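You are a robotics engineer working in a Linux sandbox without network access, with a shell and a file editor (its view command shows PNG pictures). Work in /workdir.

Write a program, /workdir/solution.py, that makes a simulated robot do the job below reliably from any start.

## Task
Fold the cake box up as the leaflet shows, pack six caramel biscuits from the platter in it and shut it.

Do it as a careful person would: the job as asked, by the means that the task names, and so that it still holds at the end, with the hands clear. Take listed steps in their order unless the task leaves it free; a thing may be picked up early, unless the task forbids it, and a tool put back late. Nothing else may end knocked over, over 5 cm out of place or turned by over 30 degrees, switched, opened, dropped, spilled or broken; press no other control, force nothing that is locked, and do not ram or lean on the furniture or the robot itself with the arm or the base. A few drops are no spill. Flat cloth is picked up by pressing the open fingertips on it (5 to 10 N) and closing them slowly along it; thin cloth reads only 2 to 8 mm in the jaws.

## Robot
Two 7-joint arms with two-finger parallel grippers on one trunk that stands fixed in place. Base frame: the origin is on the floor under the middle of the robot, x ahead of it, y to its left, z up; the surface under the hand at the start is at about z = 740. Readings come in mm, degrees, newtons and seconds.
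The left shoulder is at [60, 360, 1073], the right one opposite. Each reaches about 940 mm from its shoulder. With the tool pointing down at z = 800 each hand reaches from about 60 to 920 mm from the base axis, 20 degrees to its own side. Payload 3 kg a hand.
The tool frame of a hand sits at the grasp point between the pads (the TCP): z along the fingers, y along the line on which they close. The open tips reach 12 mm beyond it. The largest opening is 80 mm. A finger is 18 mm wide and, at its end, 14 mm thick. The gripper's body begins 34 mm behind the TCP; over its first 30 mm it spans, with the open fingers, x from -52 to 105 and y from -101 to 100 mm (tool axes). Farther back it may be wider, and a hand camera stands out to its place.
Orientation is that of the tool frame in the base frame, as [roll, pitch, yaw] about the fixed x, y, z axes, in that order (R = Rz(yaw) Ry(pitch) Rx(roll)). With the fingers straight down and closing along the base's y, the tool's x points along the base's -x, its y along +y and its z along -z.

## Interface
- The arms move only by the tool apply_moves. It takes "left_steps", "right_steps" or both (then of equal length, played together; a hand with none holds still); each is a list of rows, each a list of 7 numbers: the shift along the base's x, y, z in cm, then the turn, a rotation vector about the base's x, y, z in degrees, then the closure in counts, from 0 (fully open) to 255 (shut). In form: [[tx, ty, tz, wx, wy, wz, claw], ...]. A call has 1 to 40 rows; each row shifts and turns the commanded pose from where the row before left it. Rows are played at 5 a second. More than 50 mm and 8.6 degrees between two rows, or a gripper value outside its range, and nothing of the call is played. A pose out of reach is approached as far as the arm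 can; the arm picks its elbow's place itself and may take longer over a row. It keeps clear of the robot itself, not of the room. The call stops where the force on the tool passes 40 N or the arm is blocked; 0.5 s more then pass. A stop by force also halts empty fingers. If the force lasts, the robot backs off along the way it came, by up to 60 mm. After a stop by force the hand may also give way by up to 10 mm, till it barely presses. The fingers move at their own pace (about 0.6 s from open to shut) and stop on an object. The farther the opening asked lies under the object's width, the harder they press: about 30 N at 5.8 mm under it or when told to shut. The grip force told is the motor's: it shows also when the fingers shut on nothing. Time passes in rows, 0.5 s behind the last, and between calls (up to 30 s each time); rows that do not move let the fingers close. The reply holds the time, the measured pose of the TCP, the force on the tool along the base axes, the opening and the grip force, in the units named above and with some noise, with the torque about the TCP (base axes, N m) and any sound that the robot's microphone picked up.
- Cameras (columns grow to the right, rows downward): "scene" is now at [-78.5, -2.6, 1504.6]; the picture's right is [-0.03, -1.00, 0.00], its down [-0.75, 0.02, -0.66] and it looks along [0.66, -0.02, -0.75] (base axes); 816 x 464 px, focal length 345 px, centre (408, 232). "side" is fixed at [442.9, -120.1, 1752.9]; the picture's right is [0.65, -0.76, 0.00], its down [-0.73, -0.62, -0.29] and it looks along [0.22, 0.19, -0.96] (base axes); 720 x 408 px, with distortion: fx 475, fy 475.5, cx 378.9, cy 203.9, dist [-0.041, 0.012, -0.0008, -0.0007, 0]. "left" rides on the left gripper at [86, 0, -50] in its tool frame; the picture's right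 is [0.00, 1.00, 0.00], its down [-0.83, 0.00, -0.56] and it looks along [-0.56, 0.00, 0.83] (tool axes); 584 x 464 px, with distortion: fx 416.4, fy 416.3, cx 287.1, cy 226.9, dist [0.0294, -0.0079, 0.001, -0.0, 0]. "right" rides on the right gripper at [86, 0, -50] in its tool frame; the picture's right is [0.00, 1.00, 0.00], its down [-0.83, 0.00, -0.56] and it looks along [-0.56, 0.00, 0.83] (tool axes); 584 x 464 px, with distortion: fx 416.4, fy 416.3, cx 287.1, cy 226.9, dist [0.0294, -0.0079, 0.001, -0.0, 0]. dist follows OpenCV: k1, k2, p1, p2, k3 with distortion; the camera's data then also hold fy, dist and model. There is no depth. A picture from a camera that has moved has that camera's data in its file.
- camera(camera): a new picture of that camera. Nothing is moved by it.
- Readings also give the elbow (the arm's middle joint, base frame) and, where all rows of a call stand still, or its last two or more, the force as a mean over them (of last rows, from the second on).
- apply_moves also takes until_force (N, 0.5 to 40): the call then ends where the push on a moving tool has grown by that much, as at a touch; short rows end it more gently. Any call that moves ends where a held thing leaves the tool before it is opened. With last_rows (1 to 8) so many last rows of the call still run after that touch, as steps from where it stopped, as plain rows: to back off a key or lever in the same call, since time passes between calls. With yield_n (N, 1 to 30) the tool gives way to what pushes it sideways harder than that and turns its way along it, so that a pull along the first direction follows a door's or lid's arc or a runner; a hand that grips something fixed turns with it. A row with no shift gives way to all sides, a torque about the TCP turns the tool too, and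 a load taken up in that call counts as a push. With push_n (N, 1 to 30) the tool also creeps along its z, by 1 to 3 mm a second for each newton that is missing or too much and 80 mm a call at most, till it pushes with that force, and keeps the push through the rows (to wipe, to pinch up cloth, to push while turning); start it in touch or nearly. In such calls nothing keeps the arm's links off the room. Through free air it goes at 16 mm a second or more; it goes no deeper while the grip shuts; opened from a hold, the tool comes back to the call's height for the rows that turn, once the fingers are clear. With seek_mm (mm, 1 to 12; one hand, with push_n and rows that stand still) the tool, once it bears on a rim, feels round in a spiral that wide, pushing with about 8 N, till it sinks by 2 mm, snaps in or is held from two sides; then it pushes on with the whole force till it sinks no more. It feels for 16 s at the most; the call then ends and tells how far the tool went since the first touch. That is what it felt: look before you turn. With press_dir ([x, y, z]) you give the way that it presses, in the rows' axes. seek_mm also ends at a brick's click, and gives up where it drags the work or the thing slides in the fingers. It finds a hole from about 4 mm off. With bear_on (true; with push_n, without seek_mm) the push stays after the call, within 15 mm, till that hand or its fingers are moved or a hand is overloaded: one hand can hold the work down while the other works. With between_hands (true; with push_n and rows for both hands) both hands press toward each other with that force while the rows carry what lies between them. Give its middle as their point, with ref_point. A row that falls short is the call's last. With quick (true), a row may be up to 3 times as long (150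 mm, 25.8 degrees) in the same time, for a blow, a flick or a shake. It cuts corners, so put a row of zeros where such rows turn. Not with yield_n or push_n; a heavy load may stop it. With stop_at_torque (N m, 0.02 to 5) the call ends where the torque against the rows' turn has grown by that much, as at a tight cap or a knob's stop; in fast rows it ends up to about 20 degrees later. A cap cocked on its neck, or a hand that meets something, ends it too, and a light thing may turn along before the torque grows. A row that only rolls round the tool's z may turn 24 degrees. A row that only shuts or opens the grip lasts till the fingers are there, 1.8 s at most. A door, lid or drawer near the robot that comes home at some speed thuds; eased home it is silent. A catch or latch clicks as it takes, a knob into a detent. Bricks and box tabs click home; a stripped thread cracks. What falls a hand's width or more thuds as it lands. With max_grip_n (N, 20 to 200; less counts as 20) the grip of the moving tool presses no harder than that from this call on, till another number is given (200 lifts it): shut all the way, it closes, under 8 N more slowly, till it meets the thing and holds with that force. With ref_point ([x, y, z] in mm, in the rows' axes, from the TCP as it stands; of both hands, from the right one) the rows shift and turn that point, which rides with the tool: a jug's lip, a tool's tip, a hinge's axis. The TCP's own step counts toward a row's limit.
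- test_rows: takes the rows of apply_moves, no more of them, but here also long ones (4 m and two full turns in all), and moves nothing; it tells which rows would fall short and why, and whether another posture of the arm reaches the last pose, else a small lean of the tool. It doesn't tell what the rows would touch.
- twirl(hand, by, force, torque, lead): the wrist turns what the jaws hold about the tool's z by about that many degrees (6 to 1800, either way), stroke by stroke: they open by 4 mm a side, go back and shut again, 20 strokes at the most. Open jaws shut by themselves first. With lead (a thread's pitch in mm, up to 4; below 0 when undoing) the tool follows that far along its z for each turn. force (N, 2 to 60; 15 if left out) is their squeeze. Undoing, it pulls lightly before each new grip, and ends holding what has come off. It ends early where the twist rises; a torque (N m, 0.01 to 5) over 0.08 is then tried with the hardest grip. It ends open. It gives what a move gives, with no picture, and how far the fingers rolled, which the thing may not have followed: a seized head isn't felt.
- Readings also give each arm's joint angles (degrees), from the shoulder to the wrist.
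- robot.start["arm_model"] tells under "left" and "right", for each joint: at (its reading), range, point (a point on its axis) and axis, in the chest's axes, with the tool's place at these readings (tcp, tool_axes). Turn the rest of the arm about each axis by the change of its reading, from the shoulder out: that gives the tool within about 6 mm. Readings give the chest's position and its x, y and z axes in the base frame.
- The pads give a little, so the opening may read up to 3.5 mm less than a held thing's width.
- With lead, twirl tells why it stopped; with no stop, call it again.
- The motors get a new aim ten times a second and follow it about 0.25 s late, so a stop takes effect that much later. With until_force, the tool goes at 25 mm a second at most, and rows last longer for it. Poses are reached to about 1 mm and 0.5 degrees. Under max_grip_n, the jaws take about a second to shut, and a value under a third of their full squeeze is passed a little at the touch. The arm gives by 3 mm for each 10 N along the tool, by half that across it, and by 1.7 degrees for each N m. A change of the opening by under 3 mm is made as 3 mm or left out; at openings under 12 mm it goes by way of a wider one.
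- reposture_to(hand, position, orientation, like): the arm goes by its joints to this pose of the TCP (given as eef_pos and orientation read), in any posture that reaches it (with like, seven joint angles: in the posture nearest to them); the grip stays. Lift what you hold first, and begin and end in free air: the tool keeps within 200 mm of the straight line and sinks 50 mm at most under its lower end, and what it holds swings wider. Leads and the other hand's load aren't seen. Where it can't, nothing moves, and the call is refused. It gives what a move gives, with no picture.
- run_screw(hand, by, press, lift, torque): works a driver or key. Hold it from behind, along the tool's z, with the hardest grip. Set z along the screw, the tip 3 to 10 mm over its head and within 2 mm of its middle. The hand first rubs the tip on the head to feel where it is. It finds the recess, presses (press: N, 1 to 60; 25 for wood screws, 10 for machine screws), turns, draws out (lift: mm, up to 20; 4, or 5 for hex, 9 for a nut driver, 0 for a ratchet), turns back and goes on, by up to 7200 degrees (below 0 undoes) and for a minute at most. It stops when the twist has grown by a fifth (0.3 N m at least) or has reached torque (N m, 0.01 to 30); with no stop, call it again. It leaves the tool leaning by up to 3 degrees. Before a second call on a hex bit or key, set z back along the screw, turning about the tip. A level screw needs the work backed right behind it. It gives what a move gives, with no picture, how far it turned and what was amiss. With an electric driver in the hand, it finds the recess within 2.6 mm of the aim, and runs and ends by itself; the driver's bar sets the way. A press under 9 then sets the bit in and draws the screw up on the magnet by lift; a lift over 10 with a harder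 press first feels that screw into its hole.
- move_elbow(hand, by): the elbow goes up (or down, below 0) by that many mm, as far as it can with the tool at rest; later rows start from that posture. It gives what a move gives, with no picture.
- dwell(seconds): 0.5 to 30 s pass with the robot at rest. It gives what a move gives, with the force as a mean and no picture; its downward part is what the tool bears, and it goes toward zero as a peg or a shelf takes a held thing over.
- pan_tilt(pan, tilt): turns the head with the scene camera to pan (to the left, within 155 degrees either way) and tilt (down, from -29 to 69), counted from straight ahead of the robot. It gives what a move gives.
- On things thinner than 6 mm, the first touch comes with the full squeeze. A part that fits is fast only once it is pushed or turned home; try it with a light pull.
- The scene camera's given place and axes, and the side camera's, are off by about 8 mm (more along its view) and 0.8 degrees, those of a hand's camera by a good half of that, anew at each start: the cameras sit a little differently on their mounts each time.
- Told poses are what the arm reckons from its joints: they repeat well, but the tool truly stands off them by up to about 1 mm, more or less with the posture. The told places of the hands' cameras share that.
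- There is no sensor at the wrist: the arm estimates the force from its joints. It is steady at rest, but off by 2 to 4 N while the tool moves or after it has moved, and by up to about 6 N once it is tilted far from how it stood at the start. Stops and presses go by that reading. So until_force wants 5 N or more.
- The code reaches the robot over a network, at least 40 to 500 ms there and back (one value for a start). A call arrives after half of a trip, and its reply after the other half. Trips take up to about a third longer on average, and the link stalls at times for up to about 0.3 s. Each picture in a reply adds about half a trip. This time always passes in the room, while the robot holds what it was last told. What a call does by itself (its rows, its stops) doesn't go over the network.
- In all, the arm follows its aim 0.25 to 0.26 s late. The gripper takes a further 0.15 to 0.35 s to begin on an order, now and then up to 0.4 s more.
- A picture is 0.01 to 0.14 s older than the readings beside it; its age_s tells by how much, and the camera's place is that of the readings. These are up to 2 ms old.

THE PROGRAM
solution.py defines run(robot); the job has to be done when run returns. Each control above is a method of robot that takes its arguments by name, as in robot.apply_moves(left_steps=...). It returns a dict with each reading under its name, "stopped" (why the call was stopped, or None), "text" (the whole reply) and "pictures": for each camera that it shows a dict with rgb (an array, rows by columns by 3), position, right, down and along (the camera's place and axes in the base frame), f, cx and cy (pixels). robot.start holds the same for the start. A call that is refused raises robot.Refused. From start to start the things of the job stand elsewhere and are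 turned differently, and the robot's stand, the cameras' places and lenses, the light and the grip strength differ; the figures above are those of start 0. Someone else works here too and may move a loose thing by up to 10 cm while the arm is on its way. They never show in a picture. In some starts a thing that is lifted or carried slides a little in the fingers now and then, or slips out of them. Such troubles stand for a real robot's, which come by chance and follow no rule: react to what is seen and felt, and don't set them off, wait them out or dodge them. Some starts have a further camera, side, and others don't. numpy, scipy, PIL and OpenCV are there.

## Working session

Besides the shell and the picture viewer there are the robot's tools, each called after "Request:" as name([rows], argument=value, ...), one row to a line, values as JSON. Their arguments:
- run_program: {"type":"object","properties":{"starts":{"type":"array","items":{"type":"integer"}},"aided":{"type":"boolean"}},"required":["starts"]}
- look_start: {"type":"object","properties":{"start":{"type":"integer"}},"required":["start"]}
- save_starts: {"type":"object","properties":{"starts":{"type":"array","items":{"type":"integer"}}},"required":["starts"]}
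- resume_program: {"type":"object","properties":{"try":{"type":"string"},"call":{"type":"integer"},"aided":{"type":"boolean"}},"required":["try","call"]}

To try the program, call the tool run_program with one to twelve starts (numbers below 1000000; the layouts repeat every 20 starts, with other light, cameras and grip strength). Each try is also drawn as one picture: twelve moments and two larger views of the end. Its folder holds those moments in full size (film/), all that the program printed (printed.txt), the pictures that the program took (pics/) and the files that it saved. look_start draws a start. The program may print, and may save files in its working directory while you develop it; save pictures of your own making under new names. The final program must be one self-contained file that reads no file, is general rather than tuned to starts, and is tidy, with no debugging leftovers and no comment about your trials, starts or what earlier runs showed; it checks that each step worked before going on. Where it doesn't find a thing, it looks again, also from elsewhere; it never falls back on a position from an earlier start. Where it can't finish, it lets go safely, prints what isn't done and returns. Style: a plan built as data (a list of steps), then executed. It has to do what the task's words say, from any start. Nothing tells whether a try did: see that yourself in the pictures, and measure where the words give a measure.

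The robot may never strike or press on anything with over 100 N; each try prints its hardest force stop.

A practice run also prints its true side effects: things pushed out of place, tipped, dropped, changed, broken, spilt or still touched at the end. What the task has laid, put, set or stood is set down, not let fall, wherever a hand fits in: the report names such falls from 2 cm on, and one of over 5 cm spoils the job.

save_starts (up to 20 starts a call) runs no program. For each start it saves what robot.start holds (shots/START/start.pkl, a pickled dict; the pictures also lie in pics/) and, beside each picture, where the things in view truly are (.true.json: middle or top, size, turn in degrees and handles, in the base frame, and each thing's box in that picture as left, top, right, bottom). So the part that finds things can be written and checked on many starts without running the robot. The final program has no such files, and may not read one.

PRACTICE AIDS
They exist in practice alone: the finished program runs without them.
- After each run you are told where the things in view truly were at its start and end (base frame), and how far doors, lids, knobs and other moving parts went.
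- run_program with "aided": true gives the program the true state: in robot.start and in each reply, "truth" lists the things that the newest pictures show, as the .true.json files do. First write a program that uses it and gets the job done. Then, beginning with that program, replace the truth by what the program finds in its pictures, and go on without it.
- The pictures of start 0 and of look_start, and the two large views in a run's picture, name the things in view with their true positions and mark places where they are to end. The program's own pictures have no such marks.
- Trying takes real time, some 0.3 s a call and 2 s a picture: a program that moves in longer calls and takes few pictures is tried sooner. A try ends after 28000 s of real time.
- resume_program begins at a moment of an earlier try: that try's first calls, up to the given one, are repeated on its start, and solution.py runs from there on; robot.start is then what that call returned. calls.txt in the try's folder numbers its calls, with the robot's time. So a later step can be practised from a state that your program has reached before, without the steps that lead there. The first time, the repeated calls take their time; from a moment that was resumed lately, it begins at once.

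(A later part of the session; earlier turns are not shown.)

```bash
cd /workdir; cat src/1_geometry* src/2_arms*
```

```text
"""Fold a cake box from its flat blank, pack six biscuits in it and shut it.

Lengths are in mm, angles in degrees and forces in N. Hand poses are given in
the box's frame: its origin lies on the table under the middle of the base,
+Y points to the lid and +Z up. "Near" parts lie at -X, "far" parts at +X.

A crease keeps only some 55 % of its greatest bend, so whatever has to stand
by itself is folded far over. The tuck flap is left springy on purpose: it
bears on the front wall and so holds the lid down.
"""
import itertools
import math
import re
from collections import namedtuple

import cv2
import numpy as np
from scipy.linalg import block_diag
from scipy.ndimage import label, map_coordinates, white_tophat
from scipy.spatial.transform import Rotation

HANDS = ("left", "right")
OUTWARD = {"left": 1, "right": -1}
NEAR, FAR = -1, 1
FRONT, BACK = -1, 1
TABLE = 740.0
EX, EY, EZ = np.eye(3)


class Trouble(Exception):
    """A step went wrong: the hands back off and the step may be tried again."""


# --------------------------------------------------------------------------
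# Geometry
# --------------------------------------------------------------------------

TIP = 12.0          # the fingertips reach this far beyond the TCP
FINGER_HALF = 9.0   # half a finger's width
FINGER = 14.5       # a fingertip's thickness

Pose = namedtuple("Pose", "point axes opening")


def sin(angle):
    return math.sin(math.radians(angle))


def cos(angle):
    return math.cos(math.radians(angle))


def bearing(vector):
    return math.degrees(math.atan2(vector[1], vector[0]))


def vec(*values):
    return np.array(values, float)


def unit(vector):
    return vector / np.linalg.norm(vector, axis=-1, keepdims=True)


def turn(rotation_vector):
    return Rotation.from_rotvec(rotation_vector, degrees=True).as_matrix()


def turn_between(old, new):
    return Rotation.from_matrix(new @ old.T).as_rotvec(degrees=True)


def ramp(value, span, outputs):
    return float(np.interp(value, span, outputs))


class Place(namedtuple("Place", "x y yaw")):
    """A frame that lies on the table."""

    @property
    def origin(self):
        return vec(self.x, self.y, TABLE)

    @property
    def axes(self):
        return turn(self.yaw * EZ)

    def world(self, points):
        return self.origin + np.asarray(points, float) @ self.axes.T

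    def local(self, points):
        return (points - self.origin) @ self.axes

    def world_pose(self, pose):
        return Pose(self.world(pose.point), self.axes @ pose.axes, pose.opening)

    def local_pose(self, pose):
        return Pose(self.local(pose.point), self.axes.T @ pose.axes, pose.opening)

    def toward(self, other, share):
        return Place(*(vec(*self) + share * (vec(*other) - vec(*self))))


def aim(spin, *leans):
    """Tool axes: fingers down, the camera at bearing 180 + spin, then leant.

    Each lean is a level vector: the hand leans that way by its length."""
    axes = turn(spin * EZ) @ np.diag([-1.0, 1.0, -1.0])
    for lean in leans:
        axes = turn(np.cross(EZ, lean)) @ axes
    return axes


def tip_corners(axes, opening):
    """The corners of the fingertips, from the middle between them."""
    return np.array([[x, sign * (opening / 2 + y), 0] for x in (-FINGER_HALF, FINGER_HALF)
                     for sign in (-1, 1) for y in (0, FINGER)]) @ axes.T


def at(point, axes, opening=0.0, spot=(0, 0)):
    """The pose that puts a spot (tool x, y) of the fingertips' plane on a point."""
    return Pose(vec(*point) - axes @ vec(*spot, TIP), axes, opening)


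def standing(x, y, z, axes, opening=0.0):
    """The pose over x, y whose lowest fingertip corner is at height z."""
    return at((x, y, z - tip_corners(axes, opening)[:, 2].min()), axes, opening)


def shift(pose, by=0.0, opening=None):
    return Pose(pose.point + by, pose.axes, pose.opening if opening is None else opening)


def raised(pose, height):
    return shift(pose, max(0.0, height - pose.point[2]) * EZ)


# --------------------------------------------------------------------------
# The arms
# --------------------------------------------------------------------------

def angle_about(axis, old, new):
    """The turns about an axis that take vectors to others."""
    along = (old @ axis) * (new @ axis)
    return np.degrees(np.arctan2(np.cross(old, new) @ axis, (old * new).sum(-1) - along))


def two_turns(outer, inner, old, new, branch):
    """The turns about two square axes that take vectors to others (NaN if none)."""
    a, b = (new @ outer)[..., None], (old @ inner)[..., None]
    rest = (new * new).sum(-1, keepdims=True) - a * a - b * b
    middle = a * outer + b * inner + branch * np.sqrt(np.where(rest > 0, rest, np.nan)) * np.cross(outer, inner)
    return angle_about(outer, middle, new), angle_about(inner, old, middle)


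class Arm:
    """Kinematics of one arm, used to choose where its elbow goes."""

    def __init__(self, start, hand):
        model = start["arm_model"][hand]
        chest = np.array(start["chest axes"]).T
        self.outward = OUTWARD[hand]
        self.zero, self.range = vec(*model["at"]), np.array(model["range"], float)
        self.points = np.array(model["point"]) @ chest.T + start["chest position"]
        self.axes = unit(np.array(model["axis"]) @ chest.T)
        self.tcp = chest @ model["tcp"] + start["chest position"]
        self.tool = chest @ np.array(model["tool_axes"]).T
        self.shoulder = self.points[0]

    def spin(self, joint, angles):
        return Rotation.from_rotvec(np.nan_to_num(angles)[:, None] * self.axes[joint], degrees=True)

    def postures(self, pose):
        """Joint readings that reach a pose, and how far out each has its elbow."""
        shoulder, elbow, wrist, flange = self.points[[0, 3, 4, 6]]
        axes = self.axes
        roll = np.arange(*self.range[6], 1.0) - self.zero[6]
        tool = Rotation.from_matrix(pose.axes @ self.tool.T)
        hand = tool * self.spin(6, -roll)
        reach = pose.point + tool.apply(flange - self.tcp) + hand.apply(wrist - flange) - shoulder
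        fore, upper = wrist - elbow, shoulder - elbow
        cosine = fore @ fore + upper @ upper - (reach * reach).sum(1)
        cosine /= 2 * np.linalg.norm(fore) * np.linalg.norm(upper)
        bent = angle_about(axes[3], fore, upper)
        bend = bent - np.sign(bent) * np.degrees(np.arccos(np.where(np.abs(cosine) < 1, cosine, np.nan)))
        to_shoulder = self.spin(3, -bend).apply(upper) - fore
        line = unit(reach)
        left = unit(np.cross(EZ, line))
        found, swivels = [], []
        for wrist_branch in (-1, 1):
            q5, q6 = two_turns(axes[4], axes[5], hand.inv().apply(-reach), to_shoulder, wrist_branch)
            arm = hand * (self.spin(3, bend) * self.spin(4, q5) * self.spin(5, q6)).inv()
            out = arm.apply(-upper)
            swivel = np.arctan2(self.outward * (out * left).sum(1), (out * np.cross(line, left)).sum(1))
            for shoulder_branch in (-1, 1):
                q1, q2 = two_turns(axes[0], axes[1], axes[2], arm.apply(axes[2]), shoulder_branch)
                rest = (self.spin(0, q1) * self.spin(1, q2)).inv() * arm
                q3 = angle_about(axes[2], axes[3], rest.apply(axes[3]))
                found.append(np.column_stack([q1, q2, q3, bend, q5, q6, roll]) + self.zero)
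                swivels.append(np.degrees(swivel))
        low, high = self.range.T
        joints = (np.vstack(found) - low) % 360 + low
        valid = (joints < high).all(1)
        return joints[valid], np.concatenate(swivels)[valid]

    def posture(self, pose, elbow):
        """An easy posture for a pose, with the elbow about so many degrees out."""
        joints, swivels = self.postures(pose)
        if not len(joints):
            raise Trouble("a pose is out of reach")
        room = np.minimum(joints - self.range[:, 0], self.range[:, 1] - joints)
        cost = (np.abs(swivels - elbow) + 2 * np.maximum(0, 18 - room).sum(1)
                + 0.1 * np.abs(joints[:, [2, 4]]).sum(1) + 30 * (joints[:, 1] < 0))
        return joints[cost.argmin()]


class Hands:
    """Moves both hands through poses that are given in `frame`."""

    CRUISE = 165.0

    def __init__(self, robot):
        self.robot = robot
        self.readings = robot.start
        self.arms = {hand: Arm(robot.start, hand) for hand in HANDS}
        self.frame = Place(0.0, 0.0, 0.0)
        self.aims = {hand: self.measured(hand, min(80.0, self.width(hand))) for hand in HANDS}
        self.clicks = 0
        self.last_flown = "right"

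    def width(self, hand):
        return self.readings[hand + "_width"]

    def force(self, hand):
        return vec(*self.readings[hand + "_contact_force"])

    def grip(self, hand):
        return self.readings[hand + "_gripper_force"]

    def holds(self, hand):
        return self.grip(hand) > 2 and self.width(hand) > 1.5

    def measured(self, hand, opening):
        axes = Rotation.from_euler("xyz", self.readings[hand + "_orientation"], degrees=True).as_matrix()
        return Pose(vec(*self.readings[hand + "_eef_pos"]), axes, opening)

    def here(self, hand):
        return self.frame.local_pose(self.aims[hand])

    def call(self, control, **arguments):
        try:
            self.readings = getattr(self.robot, control)(**arguments)
        except self.robot.Refused as refusal:
            self.give_up_aims(HANDS, f"a move was refused: {refusal}")
        self.clicks += self.readings["text"].count("click")
        if self.readings["stopped"]:
            self.give_up_aims(HANDS, f"a move was stopped: {self.readings['stopped']}")

    def give_up_aims(self, hands, why):
        for hand in hands:
            self.aims[hand] = self.measured(hand, self.aims[hand].opening)
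        raise Trouble(why)

    def rows(self, paths, pace):
        """The rows that take hands along their paths together, and for each row the pose that it heads for."""
        aims, rows, legs = dict(self.aims), {hand: [] for hand in paths}, []
        for leg in range(max(map(len, paths.values()))):
            goals = {hand: self.frame.world_pose(path[min(leg, len(path) - 1)]) for hand, path in paths.items()}
            moves = {hand: (goal.point - aims[hand].point, turn_between(aims[hand].axes, goal.axes))
                     for hand, goal in goals.items()}
            count = max(1, *(math.ceil(max(np.linalg.norm(way) / pace, np.linalg.norm(twist) / 8.0))
                             for way, twist in moves.values()))
            for hand, (way, twist) in moves.items():
                for opening in np.linspace(aims[hand].opening, goals[hand].opening, count + 1)[1:]:
                    rows[hand].append(vec(*(way / count / 10), *(twist / count), 255 * (1 - opening / 80)).tolist())
            aims.update(goals)
            legs += [leg] * count
        return rows, legs

    def go(self, pace=40.0, rest=0, grip=None, touch=None, laden=False, **paths):
        """Move hands together, each to a pose or along a list of them.

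        A row is at most `pace` long; `rest` rows without motion follow. A flap that slides off
        a finger is told as a thing that left the tool: only a `laden` hand gives up at that."""
        paths = {hand: [path] if isinstance(path, Pose) else path for hand, path in paths.items()}
        rows, legs = self.rows(paths, pace)
        options = {name: value for name, value in (("max_grip_n", grip), ("until_force", touch)) if value}
        for hand, steps in rows.items():
            steps += [[0.0] * 6 + steps[-1][6:]] * rest
            self.aims[hand] = self.frame.world_pose(paths[hand][-1])
        for first in range(0, len(legs) + rest, 40):
            try:
                self.call("apply_moves", **options,
                          **{hand + "_steps": steps[first:first + 40] for hand, steps in rows.items()})
            except Trouble as trouble:
                slid = re.search(r"row (\d+).*left the tool", str(trouble))
                if laden or not slid:
                    raise
                leg = legs[:first + int(slid[1])][-1]
                self.go(pace, rest, grip, touch, **{hand: path[leg:] or path[-1:] for hand, path in paths.items()})
                return
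        for hand in paths:
            miss = np.linalg.norm(self.measured(hand, 0).point - self.aims[hand].point)
            if miss > 5 + 0.6 * np.linalg.norm(self.force(hand)):
                self.give_up_aims([hand], f"the {hand} hand fell short by {miss:.0f} mm")

    def wait(self, seconds):
        if seconds:
            self.call("dwell", seconds=seconds)

    def fly(self, hand, pose, elbow=25.0):
        """Rise, then go by the joints to the cruising height over a pose."""
        if self.here(hand).point[2] < self.CRUISE - 10:
            self.go(**{hand: raised(self.here(hand), self.CRUISE)})
        goal = self.frame.world_pose(raised(pose, self.CRUISE))
        if np.linalg.norm([goal.point - self.aims[hand].point, turn_between(self.aims[hand].axes, goal.axes)]) > 4:
            self.call("reposture_to", hand=hand, position=goal.point.tolist(),
                      orientation=Rotation.from_matrix(goal.axes).as_euler("xyz", degrees=True).tolist(),
                      like=self.arms[hand].posture(goal, elbow).tolist())
            self.aims[hand], self.last_flown = self.measured(hand, self.aims[hand].opening), hand
        if abs(self.aims[hand].opening - pose.opening) > 1:
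            self.jaws(hand, pose.opening)

    def pose_both(self, poses):
        """Fly both hands to poses of the room, first the one that went in last; else the other way round."""
        first, second = sorted(HANDS, key=lambda hand: hand != self.last_flown)
        try:
            self.fly(first, self.frame.local_pose(poses[first]))
        except Trouble as trouble:
            print(f"the {first} hand has to wait: {trouble}")
            first, second = second, first
            self.fly(first, self.frame.local_pose(poses[first]))
        self.fly(second, self.frame.local_pose(poses[second]))

    def park(self):
        self.pose_both({hand: Pose(vec(450, 40 + 500 * side, TABLE + 260), aim(0), 80.0)
                        for hand, side in OUTWARD.items()})

    def reach(self, hand, pose):
        self.fly(hand, pose)
        self.go(**{hand: pose})

    def jaws(self, hand, opening, grip=None):
        self.go(rest=3, grip=grip, **{hand: shift(self.here(hand), opening=opening)})

    def feel(self, hand, pose):
        """Come down slowly to a pose; a touch just short of it counts as being there."""
        try:
            self.go(pace=2.4, touch=7, **{hand: pose})
        except Trouble:
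            if np.linalg.norm(self.here(hand).point - pose.point) > 7:
                raise

    def pressing(self, hand, pose, depth):
        """An aim so far under a pose on the card that the hand bears on it without creeping."""
        home = unit((self.frame.local(self.arms[hand].shoulder) - pose.point) * [1, 1, 0])
        return shift(pose, depth * (home / 3 - EZ))

    def press(self, hand, pose, force):
        """Bear on the card at a pose with about the given force."""
        unloaded, depth = self.force(hand)[2], force / 3
        for _ in range(4):
            self.go(pace=4, rest=1, **{hand: self.pressing(hand, pose, depth)})
            lack = force - (self.force(hand)[2] - unloaded)
            if abs(lack) < 2.5:
                return
            depth += np.clip(lack / 2.4, -3, 5)
        if lack > force / 2:
            raise Trouble("the card was not felt under the hand")

    def carry(self, hands, places, pace=15.0):
        """Take the frame through some places, and these hands along with it."""
        held = {hand: self.here(hand) for hand in hands}
        self.go(pace=pace, laden=True, **{hand: [self.frame.local_pose(place.world_pose(pose)) for place in places]
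                                          for hand, pose in held.items()})
        self.frame = places[-1]

    def back_off(self):
        """Set down and let go what is held, and draw both hands out and up; last the one that steadies the tray."""
        for hand in sorted(HANDS, key=lambda hand: self.holds(hand) and self.width(hand) < 6):
            if self.here(hand).point[2] < self.CRUISE - 10:
                for move in (self.set_down, self.release, self.withdraw):
                    try:
                        move(hand)
                    except Trouble as trouble:
                        print(f"while backing off: {trouble}")

    def set_down(self, hand):
        if self.holds(hand) and self.width(hand) > 30:
            self.feel(hand, shift(self.here(hand), (TIP + 6 - self.here(hand).point[2]) * EZ))

    def release(self, hand):
        if self.holds(hand):
            self.jaws(hand, min(80, self.width(hand) + 10))

    def withdraw(self, hand):
        out = shift(self.here(hand), -60 * self.here(hand).axes[:, 2])
        self.go(pace=15, grip=200, **{hand: [out, raised(out, self.CRUISE)]})
```

```bash
cd /workdir; cat src/3a_blank* src/3b_vision*
```

```text
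# --------------------------------------------------------------------------
# The blank
# --------------------------------------------------------------------------

CARD = 3.0          # thickness
HINGE = CARD / 2    # height of the creases while the blank lies flat
SIDE = 89.4         # X of the side walls' creases
WALL = 94.6         # Y of the front and back walls' creases
HEIGHT = 51.0       # of the lid's crease once the back wall stands
LID = 177.4         # the lid's length
LID_SIDE = 84.5     # X of the wings' creases
LID_END = 321.5     # Y of the tuck flap's crease in the flat blank

# A panel is convex. It points `out` from its parent, and its crease lies `crease` mm out that way.
Panel = namedtuple("Panel", "parent out crease outline")


def cut_panels():
    def strip(half, first, last, last_half=None):
        return vec((-half, first), (half, first), (last_half or half, last), (-(last_half or half), last))

    panels = {
        "base": Panel(None, EY, 0, strip(SIDE, -WALL, WALL)),
        "front wall": Panel("base", -EY, WALL, strip(90, -WALL, -143.4)),
        "wall top": Panel("front wall", -EY, 143.4, strip(86, -143.4, -150.4)),
        "inner wall": Panel("wall top", -EY, 150.4, strip(86, -150.4, -196.9, 83)),
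        "back wall": Panel("base", EY, WALL, strip(88.5, WALL, LID_END - LID)),
        "lid": Panel("back wall", EY, LID_END - LID, strip(85.5, LID_END - LID, LID_END)),
        "tuck flap": Panel("lid", EY, LID_END, strip(79.3, LID_END, 361.9, 67.9)),
    }
    wall = vec((SIDE, -91), (137.3, -91), (137.3, 91), (SIDE, 91))
    wing = vec((LID_SIDE, 149.5), (98, 154.5), (108, 165), (117, 178.5), (124.8, 194), (124.8, 299.2),
               (LID_SIDE, 314.6))
    for side, name in ((NEAR, "near"), (FAR, "far")):
        panels[name + " side"] = Panel("base", side * EX, SIDE, wall * (side, 1))
        panels[name + " wing"] = Panel("lid", side * EX, LID_SIDE, wing * (side, 1))
        panels[name + " tab"] = Panel("inner wall", -EY, 196.9, strip(17, -196.9, -199.8) + (side * 49, 0))
        for end, ear, tip in ((FRONT, " front ear", 150.9), (BACK, " back ear", 146.6)):
            outline = vec((91.5, 91), (135.5, 91), (135.5, tip - 20), (125.5, tip), (91.5, tip))
            panels[name + ear] = Panel(name + " side", end * EY, 91, outline * (side, end))
    return panels


def survey_panels(panels, spacing=6.0):
    """The planes that bound each panel, and points on its rim (panel, place, way along, way out)."""
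    faces, rim = [], []
    for index, panel in enumerate(panels.values()):
        corners = np.column_stack([panel.outline, np.full(len(panel.outline), HINGE)])
        planes = [(*EZ, CARD), (*-EZ, 0)]
        for first, last in zip(corners, np.roll(corners, -1, 0)):
            along, count = unit(last - first), max(1, round(np.linalg.norm(last - first) / spacing))
            out = np.cross(along, EZ) * np.sign(np.cross(along, EZ) @ (first - corners.mean(0)))
            planes.append((*out, out @ first))
            rim += [(index, *(first + (last - first) * (step + 0.5) / count), *along, *out) for step in range(count)]
        faces.append((planes * 2)[:9])
    return np.array(faces), np.array(rim)


class Box:
    """The panels of the box, at some place and with their creases at some angles."""

    PANELS = cut_panels()
    NAMES = list(PANELS)
    CREASES = [name for name in NAMES[1:] if not name.endswith("tab")]
    faces, rim = survey_panels(PANELS)
    owners = rim[:, 0].astype(int)
    hinges = np.array([panel.out * panel.crease + HINGE * EZ for panel in PANELS.values()])
    axles = np.array([np.cross(panel.out, EZ) for panel in PANELS.values()])

    def __init__(self, place, folds):
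        self.place, self.folds = Place(*place), dict(folds)
        self.axes = turn(self.axles * vec(*(folds.get(name, 0) for name in self.NAMES))[:, None])
        self.origins = self.hinges - np.einsum("pij,pj->pi", self.axes, self.hinges)
        self.axes[0], self.origins[0] = self.place.axes, self.place.origin
        for index, name in enumerate(self.NAMES[1:], 1):
            parent = self.NAMES.index(self.PANELS[name].parent)
            self.origins[index] = self.origins[parent] + self.axes[parent] @ self.origins[index]
            self.axes[index] = self.axes[parent] @ self.axes[index]
        self.points = self.origins[self.owners] + self.turned(self.rim[:, 1:4])

    @property
    def gape(self):
        return 180 - self.folds["back wall"] - self.folds["lid"]

    def turned(self, vectors):
        return np.einsum("nij,nj->ni", self.axes[self.owners], vectors)

    def depth(self, eye, points):
        """How far beyond each point its ray from the eye first meets the card (inf if never)."""
        normals = np.einsum("pij,pkj->pki", self.axes, self.faces[..., :3])
        room = self.faces[..., 3] - np.einsum("pki,pi->pk", normals, eye - self.origins)
        closing = (normals @ unit(points - eye).T + 1e-9).astype(np.float32)
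        length = room[..., None].astype(np.float32) / closing
        enter, leave = np.where(closing < 0, length, 0).max(1), np.where(closing > 0, length, np.inf).min(1)
        return np.where(enter < leave, enter, np.inf).min(0) - np.linalg.norm(points - eye, axis=1)

    def edges(self, eye):
        """The panels' rims as the eye sees them: points, outward ways, and the gap to what lies behind."""
        out = unit(np.cross(self.turned(self.rim[:, 4:7]), self.points - eye))
        out *= np.sign((out * self.turned(self.rim[:, 7:])).sum(1))[:, None]
        normals = self.axes[self.owners, :, 2]
        points = self.points + normals * (CARD / 2 * np.sign((normals * out).sum(1)))[:, None]
        return points, out, np.minimum(self.depth(eye, points + 0.7 * out), self.depth(eye, points + 4 * out))


# --------------------------------------------------------------------------
# The biscuits
# --------------------------------------------------------------------------

PLATTER = 8.0       # height of the platter's top
BISCUIT = 44.5      # a biscuit's width
MIDDLE = 10.0       # height of its middle
RIM = 7.0           # the rims of its two halves lie this far over and under the middle
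SPOTS = np.array([(x, y) for y in (55, 5, -45) for x in (34, -34)], float)
CIRCLE = np.array([(cos(angle), sin(angle), 0) for angle in range(0, 360, 10)])

Biscuit = namedtuple("Biscuit", "middle tilt")      # the tilt is a level rotation vector


def sag(tilts):
    """How much lower a biscuit reaches for being tilted."""
    angles = np.radians(np.linalg.norm(tilts, axis=-1))
    return 20 * np.sin(angles) + RIM * (np.cos(angles) - 1)


def distances(points, others):
    """From each point to the nearest of some others, as seen from above."""
    return np.linalg.norm(points[..., None, :2] - others[:, :2], axis=-1).min(-1, initial=np.inf)


def beyond_walls(points):
    """How far points lie beyond the inner faces of the tray's walls; negative inside it."""
    return (np.abs(points[..., :2]) - (SIDE - CARD / 2, WALL - 3 * CARD)).max(-1)


# --------------------------------------------------------------------------
# Seeing
# --------------------------------------------------------------------------

CAMERAS = (*HANDS, "scene")
SMALL_TURNS = np.arange(-21, 22, 3.0)


class Shot:
    """A picture. Its layers are looked up at points of the room, and are NaN where it shows nothing."""

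    def __init__(self, picture, camera, opening=None, blue=None):
        self.camera = camera
        self.told_eye = vec(*picture["position"])
        self.told_axes = np.column_stack([picture[name] for name in ("right", "down", "along")])
        self.focal, self.centre = vec(picture["f"], picture.get("fy", picture["f"])), vec(picture["cx"], picture["cy"])
        self.lens = picture.get("dist", np.zeros(5))
        self.mount(np.zeros(6))
        logs = np.log(cv2.GaussianBlur(np.asarray(picture["rgb"], np.float32), (0, 0), 0.8) + 5)
        if opening is not None:
            rows, columns = np.indices(logs.shape[:2])
            logs[(rows > self.centre[1] + 112) & (np.abs(columns - self.centre[0]) > 2.1 * opening - 18)] = np.nan
        warmth = logs[..., 0] - logs[..., 2]
        self.blue = np.nanpercentile(warmth, 4) if blue is None else blue
        self.light, self.warmth = logs[..., :2].mean(2), warmth - self.blue      # warmth: 0 on the table, 0.8 on card
        self.pale = self.light + 2 * np.minimum(self.warmth, 0.4)    # a biscuit outshines card, platter and table
        self.card = np.clip((self.warmth - 0.65) / 0.15, -1, 1)

    def mount(self, error):
        """Allow for the camera's sitting off its told place, by a shift and a turn in its own axes."""
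        self.eye, self.axes = self.told_eye + self.told_axes @ error[:3], self.told_axes @ turn(error[3:])

    def pixel_size(self, points):
        return np.abs((points - self.eye) @ self.axes[:, 2]) / self.focal[0]

    def pixels(self, points):
        x, y, z = np.moveaxis((points - self.eye) @ self.axes, -1, 0)
        x, y = (np.clip(value / np.maximum(z, 1), -2, 2) for value in (x, y))
        (k1, k2, p1, p2, k3), r2 = self.lens, x * x + y * y
        gain = 1 + r2 * (k1 + r2 * (k2 + r2 * k3)) + 2 * (p1 * y + p2 * x)
        return np.stack([x * gain + p2 * r2, y * gain + p1 * r2], -1) * self.focal + self.centre

    def look(self, layer, points):
        columns, rows = np.moveaxis(self.pixels(points), -1, 0)
        return map_coordinates(layer, [rows, columns], order=1, cval=np.nan)

    def across(self, layer, points, out, offsets):
        """A layer's profiles across edges, at offsets given in pixels."""
        steps = out * self.pixel_size(points)[:, None]
        return self.look(layer, points[:, None] + steps[:, None] * np.asarray(offsets, float)[:, None])


def table_grid(centre, half, step, height=0.0):
    span = np.arange(-half, half + 0.01, step)
    return vec(*centre[:2], TABLE + height) + span[:, None, None] * EX + span[None, :, None] * EY


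def search_box(shots, box, reach, yaws):
    """The box's likeliest place within reach: card inside its outline, and none outside."""
    step, half = 5.0, 450
    plans = [np.nan_to_num(shot.look(shot.card, table_grid(box.place, half + reach, step))).astype(np.float32)
             for shot in shots]
    best = (-np.inf, None)
    for yaw in box.place.yaw + yaws:
        score, turned = 0, Box(box.place._replace(yaw=yaw), box.folds)
        for shot, plan in zip(shots, plans):
            points, out, gap = turned.edges(shot.eye)
            stencil = np.zeros((round(2 * half / step) + 1,) * 2, np.float32)
            for offset in (-14, -6, 6, 14):
                rays = (points + offset * out)[np.isinf(gap)] - shot.eye
                cells = shot.eye + rays * (TABLE - shot.eye[2]) / np.minimum(rays[:, 2:], -1) - box.place.origin
                cells = np.round((cells[:, :2] + half) / step).astype(int)
                np.add.at(stencil, tuple(cells[((cells >= 0) & (cells < len(stencil))).all(1)].T), -np.sign(offset))
            score = score + cv2.matchTemplate(plan, stencil, cv2.TM_CCORR)
        if score.max() > best[0]:
            x, y = step * vec(*np.unravel_index(score.argmax(), score.shape)) - reach + box.place[:2]
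            best = (score.max(), Box((x, y, yaw), box.folds))
    return best[1]


def match_outline(shot, box, reach):
    """Where the box's outline really runs: for each of its points in view, how many pixels farther out."""
    points, out, gap = box.edges(shot.eye)
    offsets = np.arange(-reach - 2, reach + 2.1, 0.5)
    profiles = shot.across(shot.warmth, points, out, offsets)
    seen = np.flatnonzero(np.isinf(gap) & np.isfinite(profiles).all(1))
    profiles = np.minimum(profiles[seen], 0.95)
    falls = (profiles[:, :-8] - profiles[:, 8:]) * (profiles[:, :-8] > 0.6)
    peak = falls.max(1, keepdims=True, initial=0)
    near_peak = np.abs(np.arange(falls.shape[1]) - falls.argmax(1)[:, None]) <= 4
    weights = np.maximum(0, falls - 0.7 * peak) * near_peak + 1e-9
    found = np.where(peak[:, 0] > 0.15, weights @ offsets[4:-4] / weights.sum(1), np.nan)
    return seen, points[seen], out[seen], found


def fit_box(shots, box, mounts, loose=(), calibrate=False):
    """Refine the box's place, some of its folds and, on request, the cameras' mounts.

    Also tells what share of its outline was found where it belongs."""
    def unpack(values):
        if calibrate:
            mounts.update(zip(CAMERAS, values[-18:].reshape(3, 6)))
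        for shot in shots:
            shot.mount(mounts[shot.camera])
        return Box(values[:3], {**box.folds, **dict(zip(loose, values[3:]))})

    def misfit(values):
        points = unpack(values).points
        return np.concatenate([((points[seen] + lift - shot.eye) @ shot.axes * planes).sum(1)
                               for shot, (seen, lift, planes) in zip(shots, matches)])

    prior = vec(*box.place, *(box.folds[name] for name in loose), *[0] * 18 * calibrate)
    spread = vec(30, 30, 10, *[5] * len(loose), *[6, 6, 6, 0.6, 0.6, 0.6] * 3 * calibrate)
    values = prior.copy()
    for reach in (16, 10, 5, 3):
        now, matches = unpack(values), []
        for shot in shots:
            seen, points, out, found = match_outline(shot, now, reach)
            size = shot.pixel_size(points)
            rays = unit(points + out * (found * size)[:, None] - shot.eye)
            planes = (out - rays * (rays * out).sum(1)[:, None]) / size[:, None] @ shot.axes
            matches.append([part[np.isfinite(found)] for part in (seen, points - now.points[seen], planes)])
        errors = misfit(values)
        slopes = np.column_stack([(misfit(values + 0.01 * nudge) - errors) / 0.01 for nudge in np.eye(len(values))])
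        change = np.zeros(len(values))
        for _ in range(6):
            weights = 0.25 / (1 + ((errors + slopes @ change) / (reach / 3)) ** 2)
            change = -np.linalg.solve(slopes.T * weights @ slopes + np.diag(spread ** -2),
                                      slopes.T * weights @ errors + (values - prior) / spread ** 2)
        values = values + change
    box = unpack(values)
    found = np.concatenate([match_outline(shot, box, 4)[3] for shot in shots])
    return box, (np.abs(found) < 2).sum() / max(len(found), 60)


def support(shots, box):
    """How well the pictures bear out the edges that the box would show."""
    total = 0.0
    for shot in shots:
        points, out, gap = box.edges(shot.eye)
        shown = gap > 5
        inside, outside = shot.across(shot.card, points[shown], out[shown], (-4, 3)).T
        contrast = np.ptp(shot.across(shot.light, points[shown], out[shown], (-3, -1.5, 0, 1.5)), axis=1)
        edge = np.where(np.isinf(gap[shown]), (1 - outside) / 2, np.minimum(1, contrast / 0.3))
        total += np.where(inside > -0.5, edge - 0.5, -1)[np.isfinite(inside + outside + contrast)].sum()
    return total


def scan_fold(shots, box, name):
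    """The box with one crease at another angle, if the pictures clearly bear that out better."""
    others = [Box(box.place, {**box.folds, name: angle}) for angle in np.arange(0, 121, 2.0)]
    return max([box, *others], key=lambda other: support(shots, other) + 6 * (other is box))


def rim_contrast(inner, outer):
    return np.nan_to_num(np.clip((inner - outer) / 0.3, -1, 1))


def creamy(warmths):
    return (np.abs(warmths - 0.7) < 0.35).mean(0)


def find_discs(shot, centre, reach, bottom, least=0.75):
    """The middles of what looks like biscuits that lie flat at some height, the clearest first."""
    step, margin = 1.5, 21
    grid = table_grid(centre, reach + margin * step, step, bottom + MIDDLE + RIM)
    pale, warmth, size = shot.look(shot.pale, grid), shot.look(shot.warmth, grid), len(grid) - 2 * margin

    def ring(layer, radius):
        corners = margin + np.round(radius / step * CIRCLE).astype(int)
        return np.array([layer[row:row + size, column:column + size] for row, column, _ in corners])

    score = cv2.GaussianBlur(rim_contrast(ring(pale, 19), ring(pale, 25)).mean(0) * creamy(ring(warmth, 12)), (0, 0), 1)
    peaks = (score == cv2.dilate(score, np.ones((35, 35)))) & (score > least)
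    return grid[margin:-margin, margin:-margin][peaks][np.argsort(-score[peaks])] - RIM * EZ


def find_streaks(shot, centre, reach):
    """The middles of broad streaks of caramel, such as a biscuit shows that is seen edge on."""
    grid = table_grid(centre, reach, 1.5, CARD + MIDDLE)
    warmth = np.nan_to_num(shot.look(shot.warmth, grid))
    streaks, count = label((white_tophat(warmth, 9) > 0.3) & (warmth > 1.1))
    return [points.mean(0) for points in (grid[streaks == index + 1] for index in range(count)) if len(points) > 45]


def judge_biscuits(shot, poses, slack):
    """How well a picture shows biscuits (middle and tilt): the rims of both halves, and the caramel between them."""
    axes, ray = turn(poses[:, 3:] @ (EX, EY)), unit(poses[:, :3] - shot.eye)
    out, up = np.einsum("nij,kj->kni", axes, CIRCLE), axes[..., 2]
    up = -up * np.sign((up * ray).sum(-1, keepdims=True))
    across = unit(up * (out * ray).sum(-1, keepdims=True) - out * (up * ray).sum(-1, keepdims=True))
    ring, flank = poses[:, :3] + 19.6 * out + 2.5 * across, np.clip(-4 * (out * ray).sum(-1) - 0.6, 0, 1)
    upper, lower = (rim_contrast(*(shot.look(shot.pale, ring + height * up + by * across) for by in (-slack, slack)))
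                    for height in (RIM, -RIM))
    caramel = np.clip(np.nan_to_num(shot.look(shot.warmth, ring + 2.5 * up) - 1) / 0.3, 0, 1)
    top = creamy(shot.look(shot.warmth, poses[:, :3] + RIM * up + 12 * out))
    sunk = np.maximum(0, TABLE + 0.5 + MIDDLE + sag(poses[:, 3:]) - poses[:, 2])
    side = (flank * (lower + 2 * caramel - 1.2)).sum(0) / np.maximum(flank.sum(0), 8)
    return (upper.mean(0) + 0.3 * side) * top - sunk / 20 - sag(poses[:, 3:]) / 300


def fit_biscuit(shot, guess):
    """The biscuit about there, however it is tilted, and how well the picture bears it out."""
    tilts = [(0, 0)] + [tilt * way[:2] for tilt in (25, 50, 78) for way in CIRCLE[::3]]
    points, ray = table_grid(guess, 12, 3, guess[2] - TABLE).reshape(-1, 3), unit(guess - shot.eye)
    poses = np.array([[(*point, *tilt) for point in points + sag(tilt) * ray / ray[2]] for tilt in tilts])
    moves = vec(*itertools.product((0, -1, 1), repeat=5)) @ block_diag([EX, EY, 3 * ray], 4 * np.eye(2))
    rounds = [(6, 2, 2.5)] * 2 + [(3, 1, 1.5)] * 3 + [(1, 0.5, 0.9)] * 4 + [(1, 0.25, 0.5)] * 4 + [(1, 0, 0.5)]
    for rivals, stride, slack in rounds:
        scores = judge_biscuits(shot, poses.reshape(-1, 5), max(slack, 1.5 * shot.pixel_size(guess)))
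        scores = scores.reshape(len(poses), -1)
        best = np.argsort(-scores.max(1))[:rivals]
        poses = poses[best, scores[best].argmax(1), None] + stride * moves
    pose = poses[0, 0]
    return Biscuit(pose[:3], pose[3:] @ (EX, EY)), judge_biscuits(shot, pose[None], 2)[0]


def find_biscuits(shot, centre, reach, least=0.85):
    """The biscuits near a place, also those that stand, lean or lie on each other. The best has to score `least`."""
    guesses = [guess for bottom in (5, 20) for guess in find_discs(shot, centre, reach, bottom, 0.35)]
    fits = [fit_biscuit(shot, guess) for guess in guesses + find_streaks(shot, centre, reach)]
    found = []
    for biscuit, score in sorted(fits, key=lambda fit: -fit[1]):
        if score > (0.85 if found else least) and all(math.dist(biscuit.middle, other.middle) > 18 for other in found):
            found.append(biscuit)
    return found


def find_table_edge(shots):
    """A frame on the line where the blue top begins, ahead of the robot; its X points across the table."""
    xs, ys, found = np.arange(280, 540, 0.5), np.arange(-400, 800, 10.0), []
    for shot in shots:
        warmth = shot.look(shot.warmth, TABLE * EZ + xs[:, None] * EX + ys[:, None, None] * EY)
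        falls = np.nan_to_num((warmth[:, :-8] - warmth[:, 8:]) * (warmth[:, 8:] < 0.2))
        found += [(xs[row.argmax() + 4], y) for row, y in zip(falls, ys) if row.max() > 0.2]
    x, y = np.reshape(found, (-1, 2)).T
    lines = [np.abs(x - x0 - slope * (y - y0)) < 2 for x0, y0 in found for slope in np.linspace(-0.1, 0.1, 41)]
    on_line = max(lines, key=np.sum, default=[])
    if np.sum(on_line) < 25:
        raise Trouble("the table's edge was not found")
    slope, offset = np.polyfit(y[on_line], x[on_line], 1)
    return Place(offset, 0.0, -bearing((1, slope)))


class Eyes:
    """Keeps track of the table's edge, the box and the biscuits."""

    def __init__(self, robot, hands):
        self.robot, self.hands = robot, hands
        self.mounts = {camera: np.zeros(6) for camera in CAMERAS}
        self.blues = {}
        self.table = self.box = None
        self.views = []
        self.filled = np.zeros((0, 3))      # the spots on which biscuits have been set down
        self.packed = np.zeros((0, 3))      # the biscuits seen on those
        self.strays = np.zeros((0, 3))      # other biscuits seen in the tray
        self.mislaid = False                # one has been taken, but not set down

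    def shot(self, camera, close_up=False):
        """A new picture. A close-up may show no table, so it keeps the colours of the one before."""
        picture = self.robot.camera(camera=camera)["pictures"][camera]
        opening = self.hands.width(camera) if camera in HANDS else None
        shot = Shot(picture, camera, opening, self.blues[camera] if close_up else None)
        shot.mount(self.mounts[camera])
        self.blues[camera] = shot.blue
        return shot

    def settle_on(self, box):
        self.box, self.hands.frame = box, box.place

    def expect(self, folds):
        """Note the angles to which some creases will spring back if the step in hand fails."""
        self.box = Box(self.box.place, {**self.box.folds, **folds})

    def seek(self):
        """Look for the box all over the table, with the arms out of the way."""
        folds = self.box.folds if self.box else dict.fromkeys(Box.NAMES, 0.0)
        self.hands.park()
        for pan in (None, 0, 25, -25):
            if pan is not None:
                self.hands.call("pan_tilt", pan=pan, tilt=45)
            shots = [self.shot("scene")]
            box = search_box(shots, Box((600, 100, 0), folds), 400, np.arange(-180, 180, 4.0))
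            box, share = fit_box(shots, box, self.mounts)
            if share > 0.45:
                self.settle_on(box)
                return shots[0]
        raise Trouble("the box was not found")

    def face_box(self):
        """Pictures of the box from the left and from the right."""
        place = self.hands.frame
        centre = place.world((0, ramp(abs(place.yaw), [30, 90], [60, 170]), 220))
        self.hands.pose_both({hand: Pose(centre + 205 * side * EY, aim(-90 * side), 80.0)
                              for hand, side in OUTWARD.items()})
        return [self.shot(hand) for hand in HANDS]

    def calibrate(self):
        """Find the flat blank and the table's edge, and from several views how the cameras really sit."""
        shots = [self.seek()]
        middle = vec(420, self.box.place.world((0, 75, 0))[1], TABLE + 230)
        self.hands.pose_both({hand: Pose(middle + 175 * side * EY, aim(0), 80.0) for hand, side in OUTWARD.items()})
        shots += [self.shot(hand) for hand in HANDS] + self.face_box()
        box = search_box(shots[1:], self.box, 60, np.arange(-6, 7, 2.0))
        box, share = fit_box(shots, box, self.mounts, calibrate=True)
        if share < 0.8:
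            self.mounts = {camera: np.zeros(6) for camera in CAMERAS}
            raise Trouble("the views of the blank do not agree")
        self.table = find_table_edge(shots[1:])
        self.settle_on(box)

    def survey(self, expected=(), watched=()):
        """Measure the box anew. Some creases may have come to expected angles; the watched ones may be at any."""
        shots = self.face_box()
        outcomes = [{**self.box.folds, **expected}] if expected else []
        guesses = [search_box(shots, Box(self.hands.frame, folds), 120, SMALL_TURNS)
                   for folds in outcomes + [self.box.folds]]
        box = max((fit_box(shots, guess, self.mounts)[0] for guess in guesses), key=lambda fit: support(shots, fit))
        for names in (watched, Box.CREASES):
            for name in names:
                box = scan_fold(shots, box, name)
            loose = [name for name in Box.CREASES if box.folds[name] or name == "back wall"]
            box, share = fit_box(shots, box, self.mounts, loose)
            if share > 0.8:
                break
        if share < 0.55:
            raise Trouble("the box is not where it was left")
        self.settle_on(box)
        found = box.place.local(find_discs(shots[1], box.place, 110, CARD))
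        on_spot = distances(found, self.filled) < 7
        self.views, self.packed, self.strays = shots, found[on_spot], found[~on_spot & (beyond_walls(found) < 0)]

    def confirm(self, cameras):
        """See that nobody has moved the box while the hands were on their way."""
        shots = [self.shot(camera, close_up=True) for camera in cameras]
        other = fit_box(shots, search_box(shots, self.box, 120, SMALL_TURNS), self.mounts)[0]
        moved = np.abs(other.points - self.box.points).max() > 14
        if moved and support(shots, other) > support(shots, self.box) + 15:
            self.hands.frame = other.place
            raise Trouble("the box has been moved")

    def unpacked(self, shots, centre, reach):
        """The middles of the biscuits in some pictures, but for those that are known to be packed."""
        place, middles = self.box.place, []
        for shot in shots:
            for biscuit in find_biscuits(shot, centre, reach):
                off_ray = np.cross(place.world(self.packed) - shot.eye, unit(biscuit.middle - shot.eye))
                if (np.linalg.norm(off_ray, axis=1) > 12).all():
                    middles.append(biscuit.middle)
        return place.local(np.reshape(middles, (-1, 3)))

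    def on_table(self):
        found = self.box.place.local(find_discs(self.shot("scene"), (self.table.x + 250, -150), 400, PLATTER))
        return found[beyond_walls(found) > 0]

    def looks_for_biscuits(self):
        """Ever more thorough looks for biscuits that are still to be packed; those astray in the tray go first."""
        place = self.box.place
        if self.mislaid:
            self.mislaid = False
            yield self.unpacked(self.views, place, 130)
        yield self.strays
        yield self.on_table()
        yield self.unpacked(self.views, place, 200)
        for y, spin in itertools.product((-120, -300, -480), (0, 90)):
            over = vec(self.table.x + 150, y, TABLE + 240)
            self.hands.fly("right", place.local_pose(Pose(over, aim(spin), 80.0)))
            yield self.unpacked([self.shot("right")], over + 100 * turn(spin * EZ) @ EX, 240)
            yield self.on_table()

    def next_biscuit(self):
        for found in self.looks_for_biscuits():
            if len(found):
                return Biscuit(min(found, key=lambda middle: math.hypot(*middle[:2]) - 5 * middle[2]), np.zeros(3))
        raise Trouble("no further biscuit was found")

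    def biscuit_below(self, guess):
        """From the right hand's camera: the topmost biscuit about there, and the middles of its neighbours."""
        place, shot = self.box.place, self.shot("right", close_up=True)
        found = find_biscuits(shot, place.world(guess), 48, 0.7)
        found = [Biscuit(place.local(middle), tilt @ place.axes) for middle, tilt in found]
        found = [other for other in found if (np.linalg.norm(self.packed - other.middle, axis=1) > 15).all()]
        if not found:
            raise Trouble("the biscuit is not where it was seen")
        biscuit = min(found, key=lambda other: math.dist(other.middle[:2], guess[:2]) - 3.5 * other.middle[2])
        bottom = CARD if beyond_walls(guess) < 0 else PLATTER
        others = np.vstack([place.local(find_discs(shot, place.world(guess), 110, bottom, 0.55)), self.packed])
        return biscuit, others[distances(others, biscuit.middle[None]) > 25]
```

```bash
cd /workdir; for s in 310 311 318 308 309 306; do echo "== $s"; cat runs/097_start$s/printed.txt; done; head -c 1500 runs/097_start310/calls.txt; grep -n -i "stop" runs/097_start3*/calls.txt | cut -c1-260 | head -40
```

```text
== 310
lock the front wall: a move was stopped: stopped in row 7 (right hand): the force on the tool passed its limit at 40 N (the readings are from after the stop); the commanded pose is now the measured one
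crease the back wall: the box has been moved
crease the back wall: the box has been moved
pack biscuit 5: a move was stopped: stopped in row 13 (right hand): the held thing left the tool; the commanded pose is now the measured one
pack biscuit 6: the pictures do not show it done
pack biscuit 6: a move was stopped: stopped in row 25 (right hand): the force on the tool changed by as much as was asked; the commanded pose now lies on the row's line, as far along as the tool got
pack biscuit 6: the pictures do not show it done
pack biscuit 6: a move was stopped: stopped in row 25 (right hand): the force on the tool changed by as much as was asked; the commanded pose now lies on the row's line, as far along as the tool got
pack biscuit 6: a move was stopped: stopped in row 25 (right hand): the force on the tool changed by as much as was asked; the commanded pose now lies on the row's line, as far along as the tool got
pack biscuit 6: a move was stopped: stopped in row 6 (right hand): the force on the tool changed by as much as was asked; the commanded pose now lies on the row's line, as far along as the tool got
while backing off: a move was stopped: stopped in row 3 (right hand): the force on the tool changed by as much as was asked; the commanded pose now lies on the row's line, as far along as the tool got
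pack biscuit 6: the pictures do not show it done
Stopped: 7 tries to pack biscuit 6 failed. Not done: pack biscuit 6, tuck the lid in, press the lid home, slide the box clear of the edge.
== 311
crease the far side: a move was stopped: stopped in row 4 (left hand): the force on the tool passed its limit at 40 N (the readings are from after the stop); the commanded pose is now the measured one
lock the front wall: a move was stopped: stopped in row 8 (right hand): the force on the tool passed its limit at 40 N (the readings are from after the stop); the commanded pose is now the measured one
pack biscuit 1: the box has been moved
pack biscuit 1: the box has been moved
pack biscuit 1: the box has been moved
pack biscuit 1: the box has been moved
pack biscuit 5: the pictures do not show it done
pack biscuit 5: the pictures do not show it done
pack biscuit 5: a move was stopped: stopped in row 3 (right hand): the force on the tool changed by as much as was asked; the commanded pose now lies on the row's line, as far along as the tool got
while backing off: a move was stopped: stopped in row 3 (right hand): the force on the tool changed by as much as was asked; the commanded pose now lies on the row's line, as far along as the tool got
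pack biscuit 5: the pictures do not show it done
pack biscuit 5: a move was stopped: stopped in row 4 (right hand): the force on the tool changed by as much as was asked; the commanded pose now lies on the row's line, as far along as the tool got
while backing off: a move was stopped: stopped in row 3 (right hand): the force on the tool changed by as much as was asked; the commanded pose now lies on the row's line, as far along as the tool got
pack biscuit 5: the pictures do not show it done
pack biscuit 5: a move was stopped: stopped in row 3 (right hand): the force on the tool changed by as much as was asked; the commanded pose now lies on the row's line, as far along as the tool got
while backing off: a move was stopped: stopped in row 3 (right hand): the force on the tool changed by as much as was asked; the commanded pose now lies on the row's line, as far along as the tool got
Stopped: 7 tries to pack biscuit 5 failed. Not done: pack biscuit 5, pack biscuit 6, tuck the lid in, press the lid home, slide the box clear of the edge.
== 318
lock the front wall: a move was stopped: stopped in row 7 (right hand): the force on the tool passed its limit at 40 N (the readings are from after the stop); the commanded pose is now the measured one
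crease the back wall: a move was stopped: stopped in row 3 (right hand): the force on the tool passed its limit at 40 N (the readings are from after the stop); the commanded pose is now the measured one
pack biscuit 1: the biscuit is not where it was seen
The box is folded, packed with six biscuits and shut.
== 308
lock the front wall: a move was stopped: stopped in row 7 (right hand): the force on the tool passed its limit at 40 N (the readings are from after the stop); the commanded pose is now the measured one
The box is folded, packed with six biscuits and shut.
== 309
crease the far side: a move was stopped: stopped in row 4 (left hand): the force on the tool passed its limit at 40 N (the readings are from after the stop); the commanded pose is now the measured one
pack biscuit 4: a move was stopped: stopped in row 1 (right hand): the force on the tool passed its limit at 40 N (the readings are from after the stop); the commanded pose is now the measured one
pack biscuit 5: the biscuit is not where it was seen
pack biscuit 5: the biscuit is not where it was seen
pack biscuit 5: the biscuit is not where it was seen
pack biscuit 5: the biscuit is not where it was seen
pack biscuit 5: the biscuit is not where it was seen
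pack biscuit 5: the biscuit is not where it was seen
pack biscuit 5: the biscuit is not where it was seen
Stopped: 7 tries to pack biscuit 5 failed. Not done: pack biscuit 5, pack biscuit 6, tuck the lid in, press the lid home, slide the box clear of the edge.
== 306
loosen the far side: a move was stopped: stopped in row 24 (right hand): the force on the tool passed its limit at 40 N (the readings are from after the stop); the commanded pose is now the measured one
The box is folded, packed with six biscuits and shut.
1 5.0 s reposture_to
2 10.5 s reposture_to
3 10.7 s camera
4 12.8 s reposture_to
5 17.0 s reposture_to
6 17.2 s camera
7 17.6 s camera
8 21.1 s reposture_to
9 24.1 s reposture_to
10 24.4 s camera
11 24.7 s camera
12 27.7 s reposture_to
13 30.0 s apply_moves
14 31.6 s reposture_to
15 34.0 s apply_moves
16 34.2 s camera
17 34.5 s camera
18 36.3 s apply_moves
19 37.8 s apply_moves
20 44.5 s apply_moves
21 46.4 s apply_moves
22 47.5 s apply_moves
23 48.6 s reposture_to
24 50.8 s apply_moves
25 52.1 s apply_moves
26 55.2 s reposture_to
27 57.3 s apply_moves
28 57.5 s camera
29 57.9 s camera
30 61.3 s reposture_to
31 63.4 s apply_moves
32 64.6 s reposture_to
33 66.9 s apply_moves
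34 67.1 s camera
35 67.4 s camera
36 69.3 s apply_moves
37 70.8 s apply_moves
38 72.7 s apply_moves
39 74.2 s apply_moves
40 75.4 s apply_moves
41 76.7 s reposture_to
42 78.8 s apply_moves
43 79.9 s apply_moves
44 82.9 s reposture_to
45 85.0 s apply_moves
46 85.2 s camera
47 85.6 s camera
48 88.9 s reposture_to
49 91.4 s apply_moves
50 92.6 s reposture_to
51 94.7 s apply_moves
52 94.9 s camera
53 95.3 s camera
54 97.1 s apply_moves
55 98.6 s apply_moves
56 100.5 s apply_moves
57 101.8 s apply_moves
58 103.0 s apply_moves
59 104.2 s reposture_to
60 106.5 s apply_moves
61 107.6 s apply_moves
62 110.6 s reposture_to
63 112.7 s apply_moves
64 112.9 s camera
65 113.3 s camera
66 117.0 s reposture_to
67 119.5 s apply_moves
68 121.6 s reposture_to
69 124.1 s apply_moves
70 124.4 s camera
71 124.7 s camera
72 126.
```

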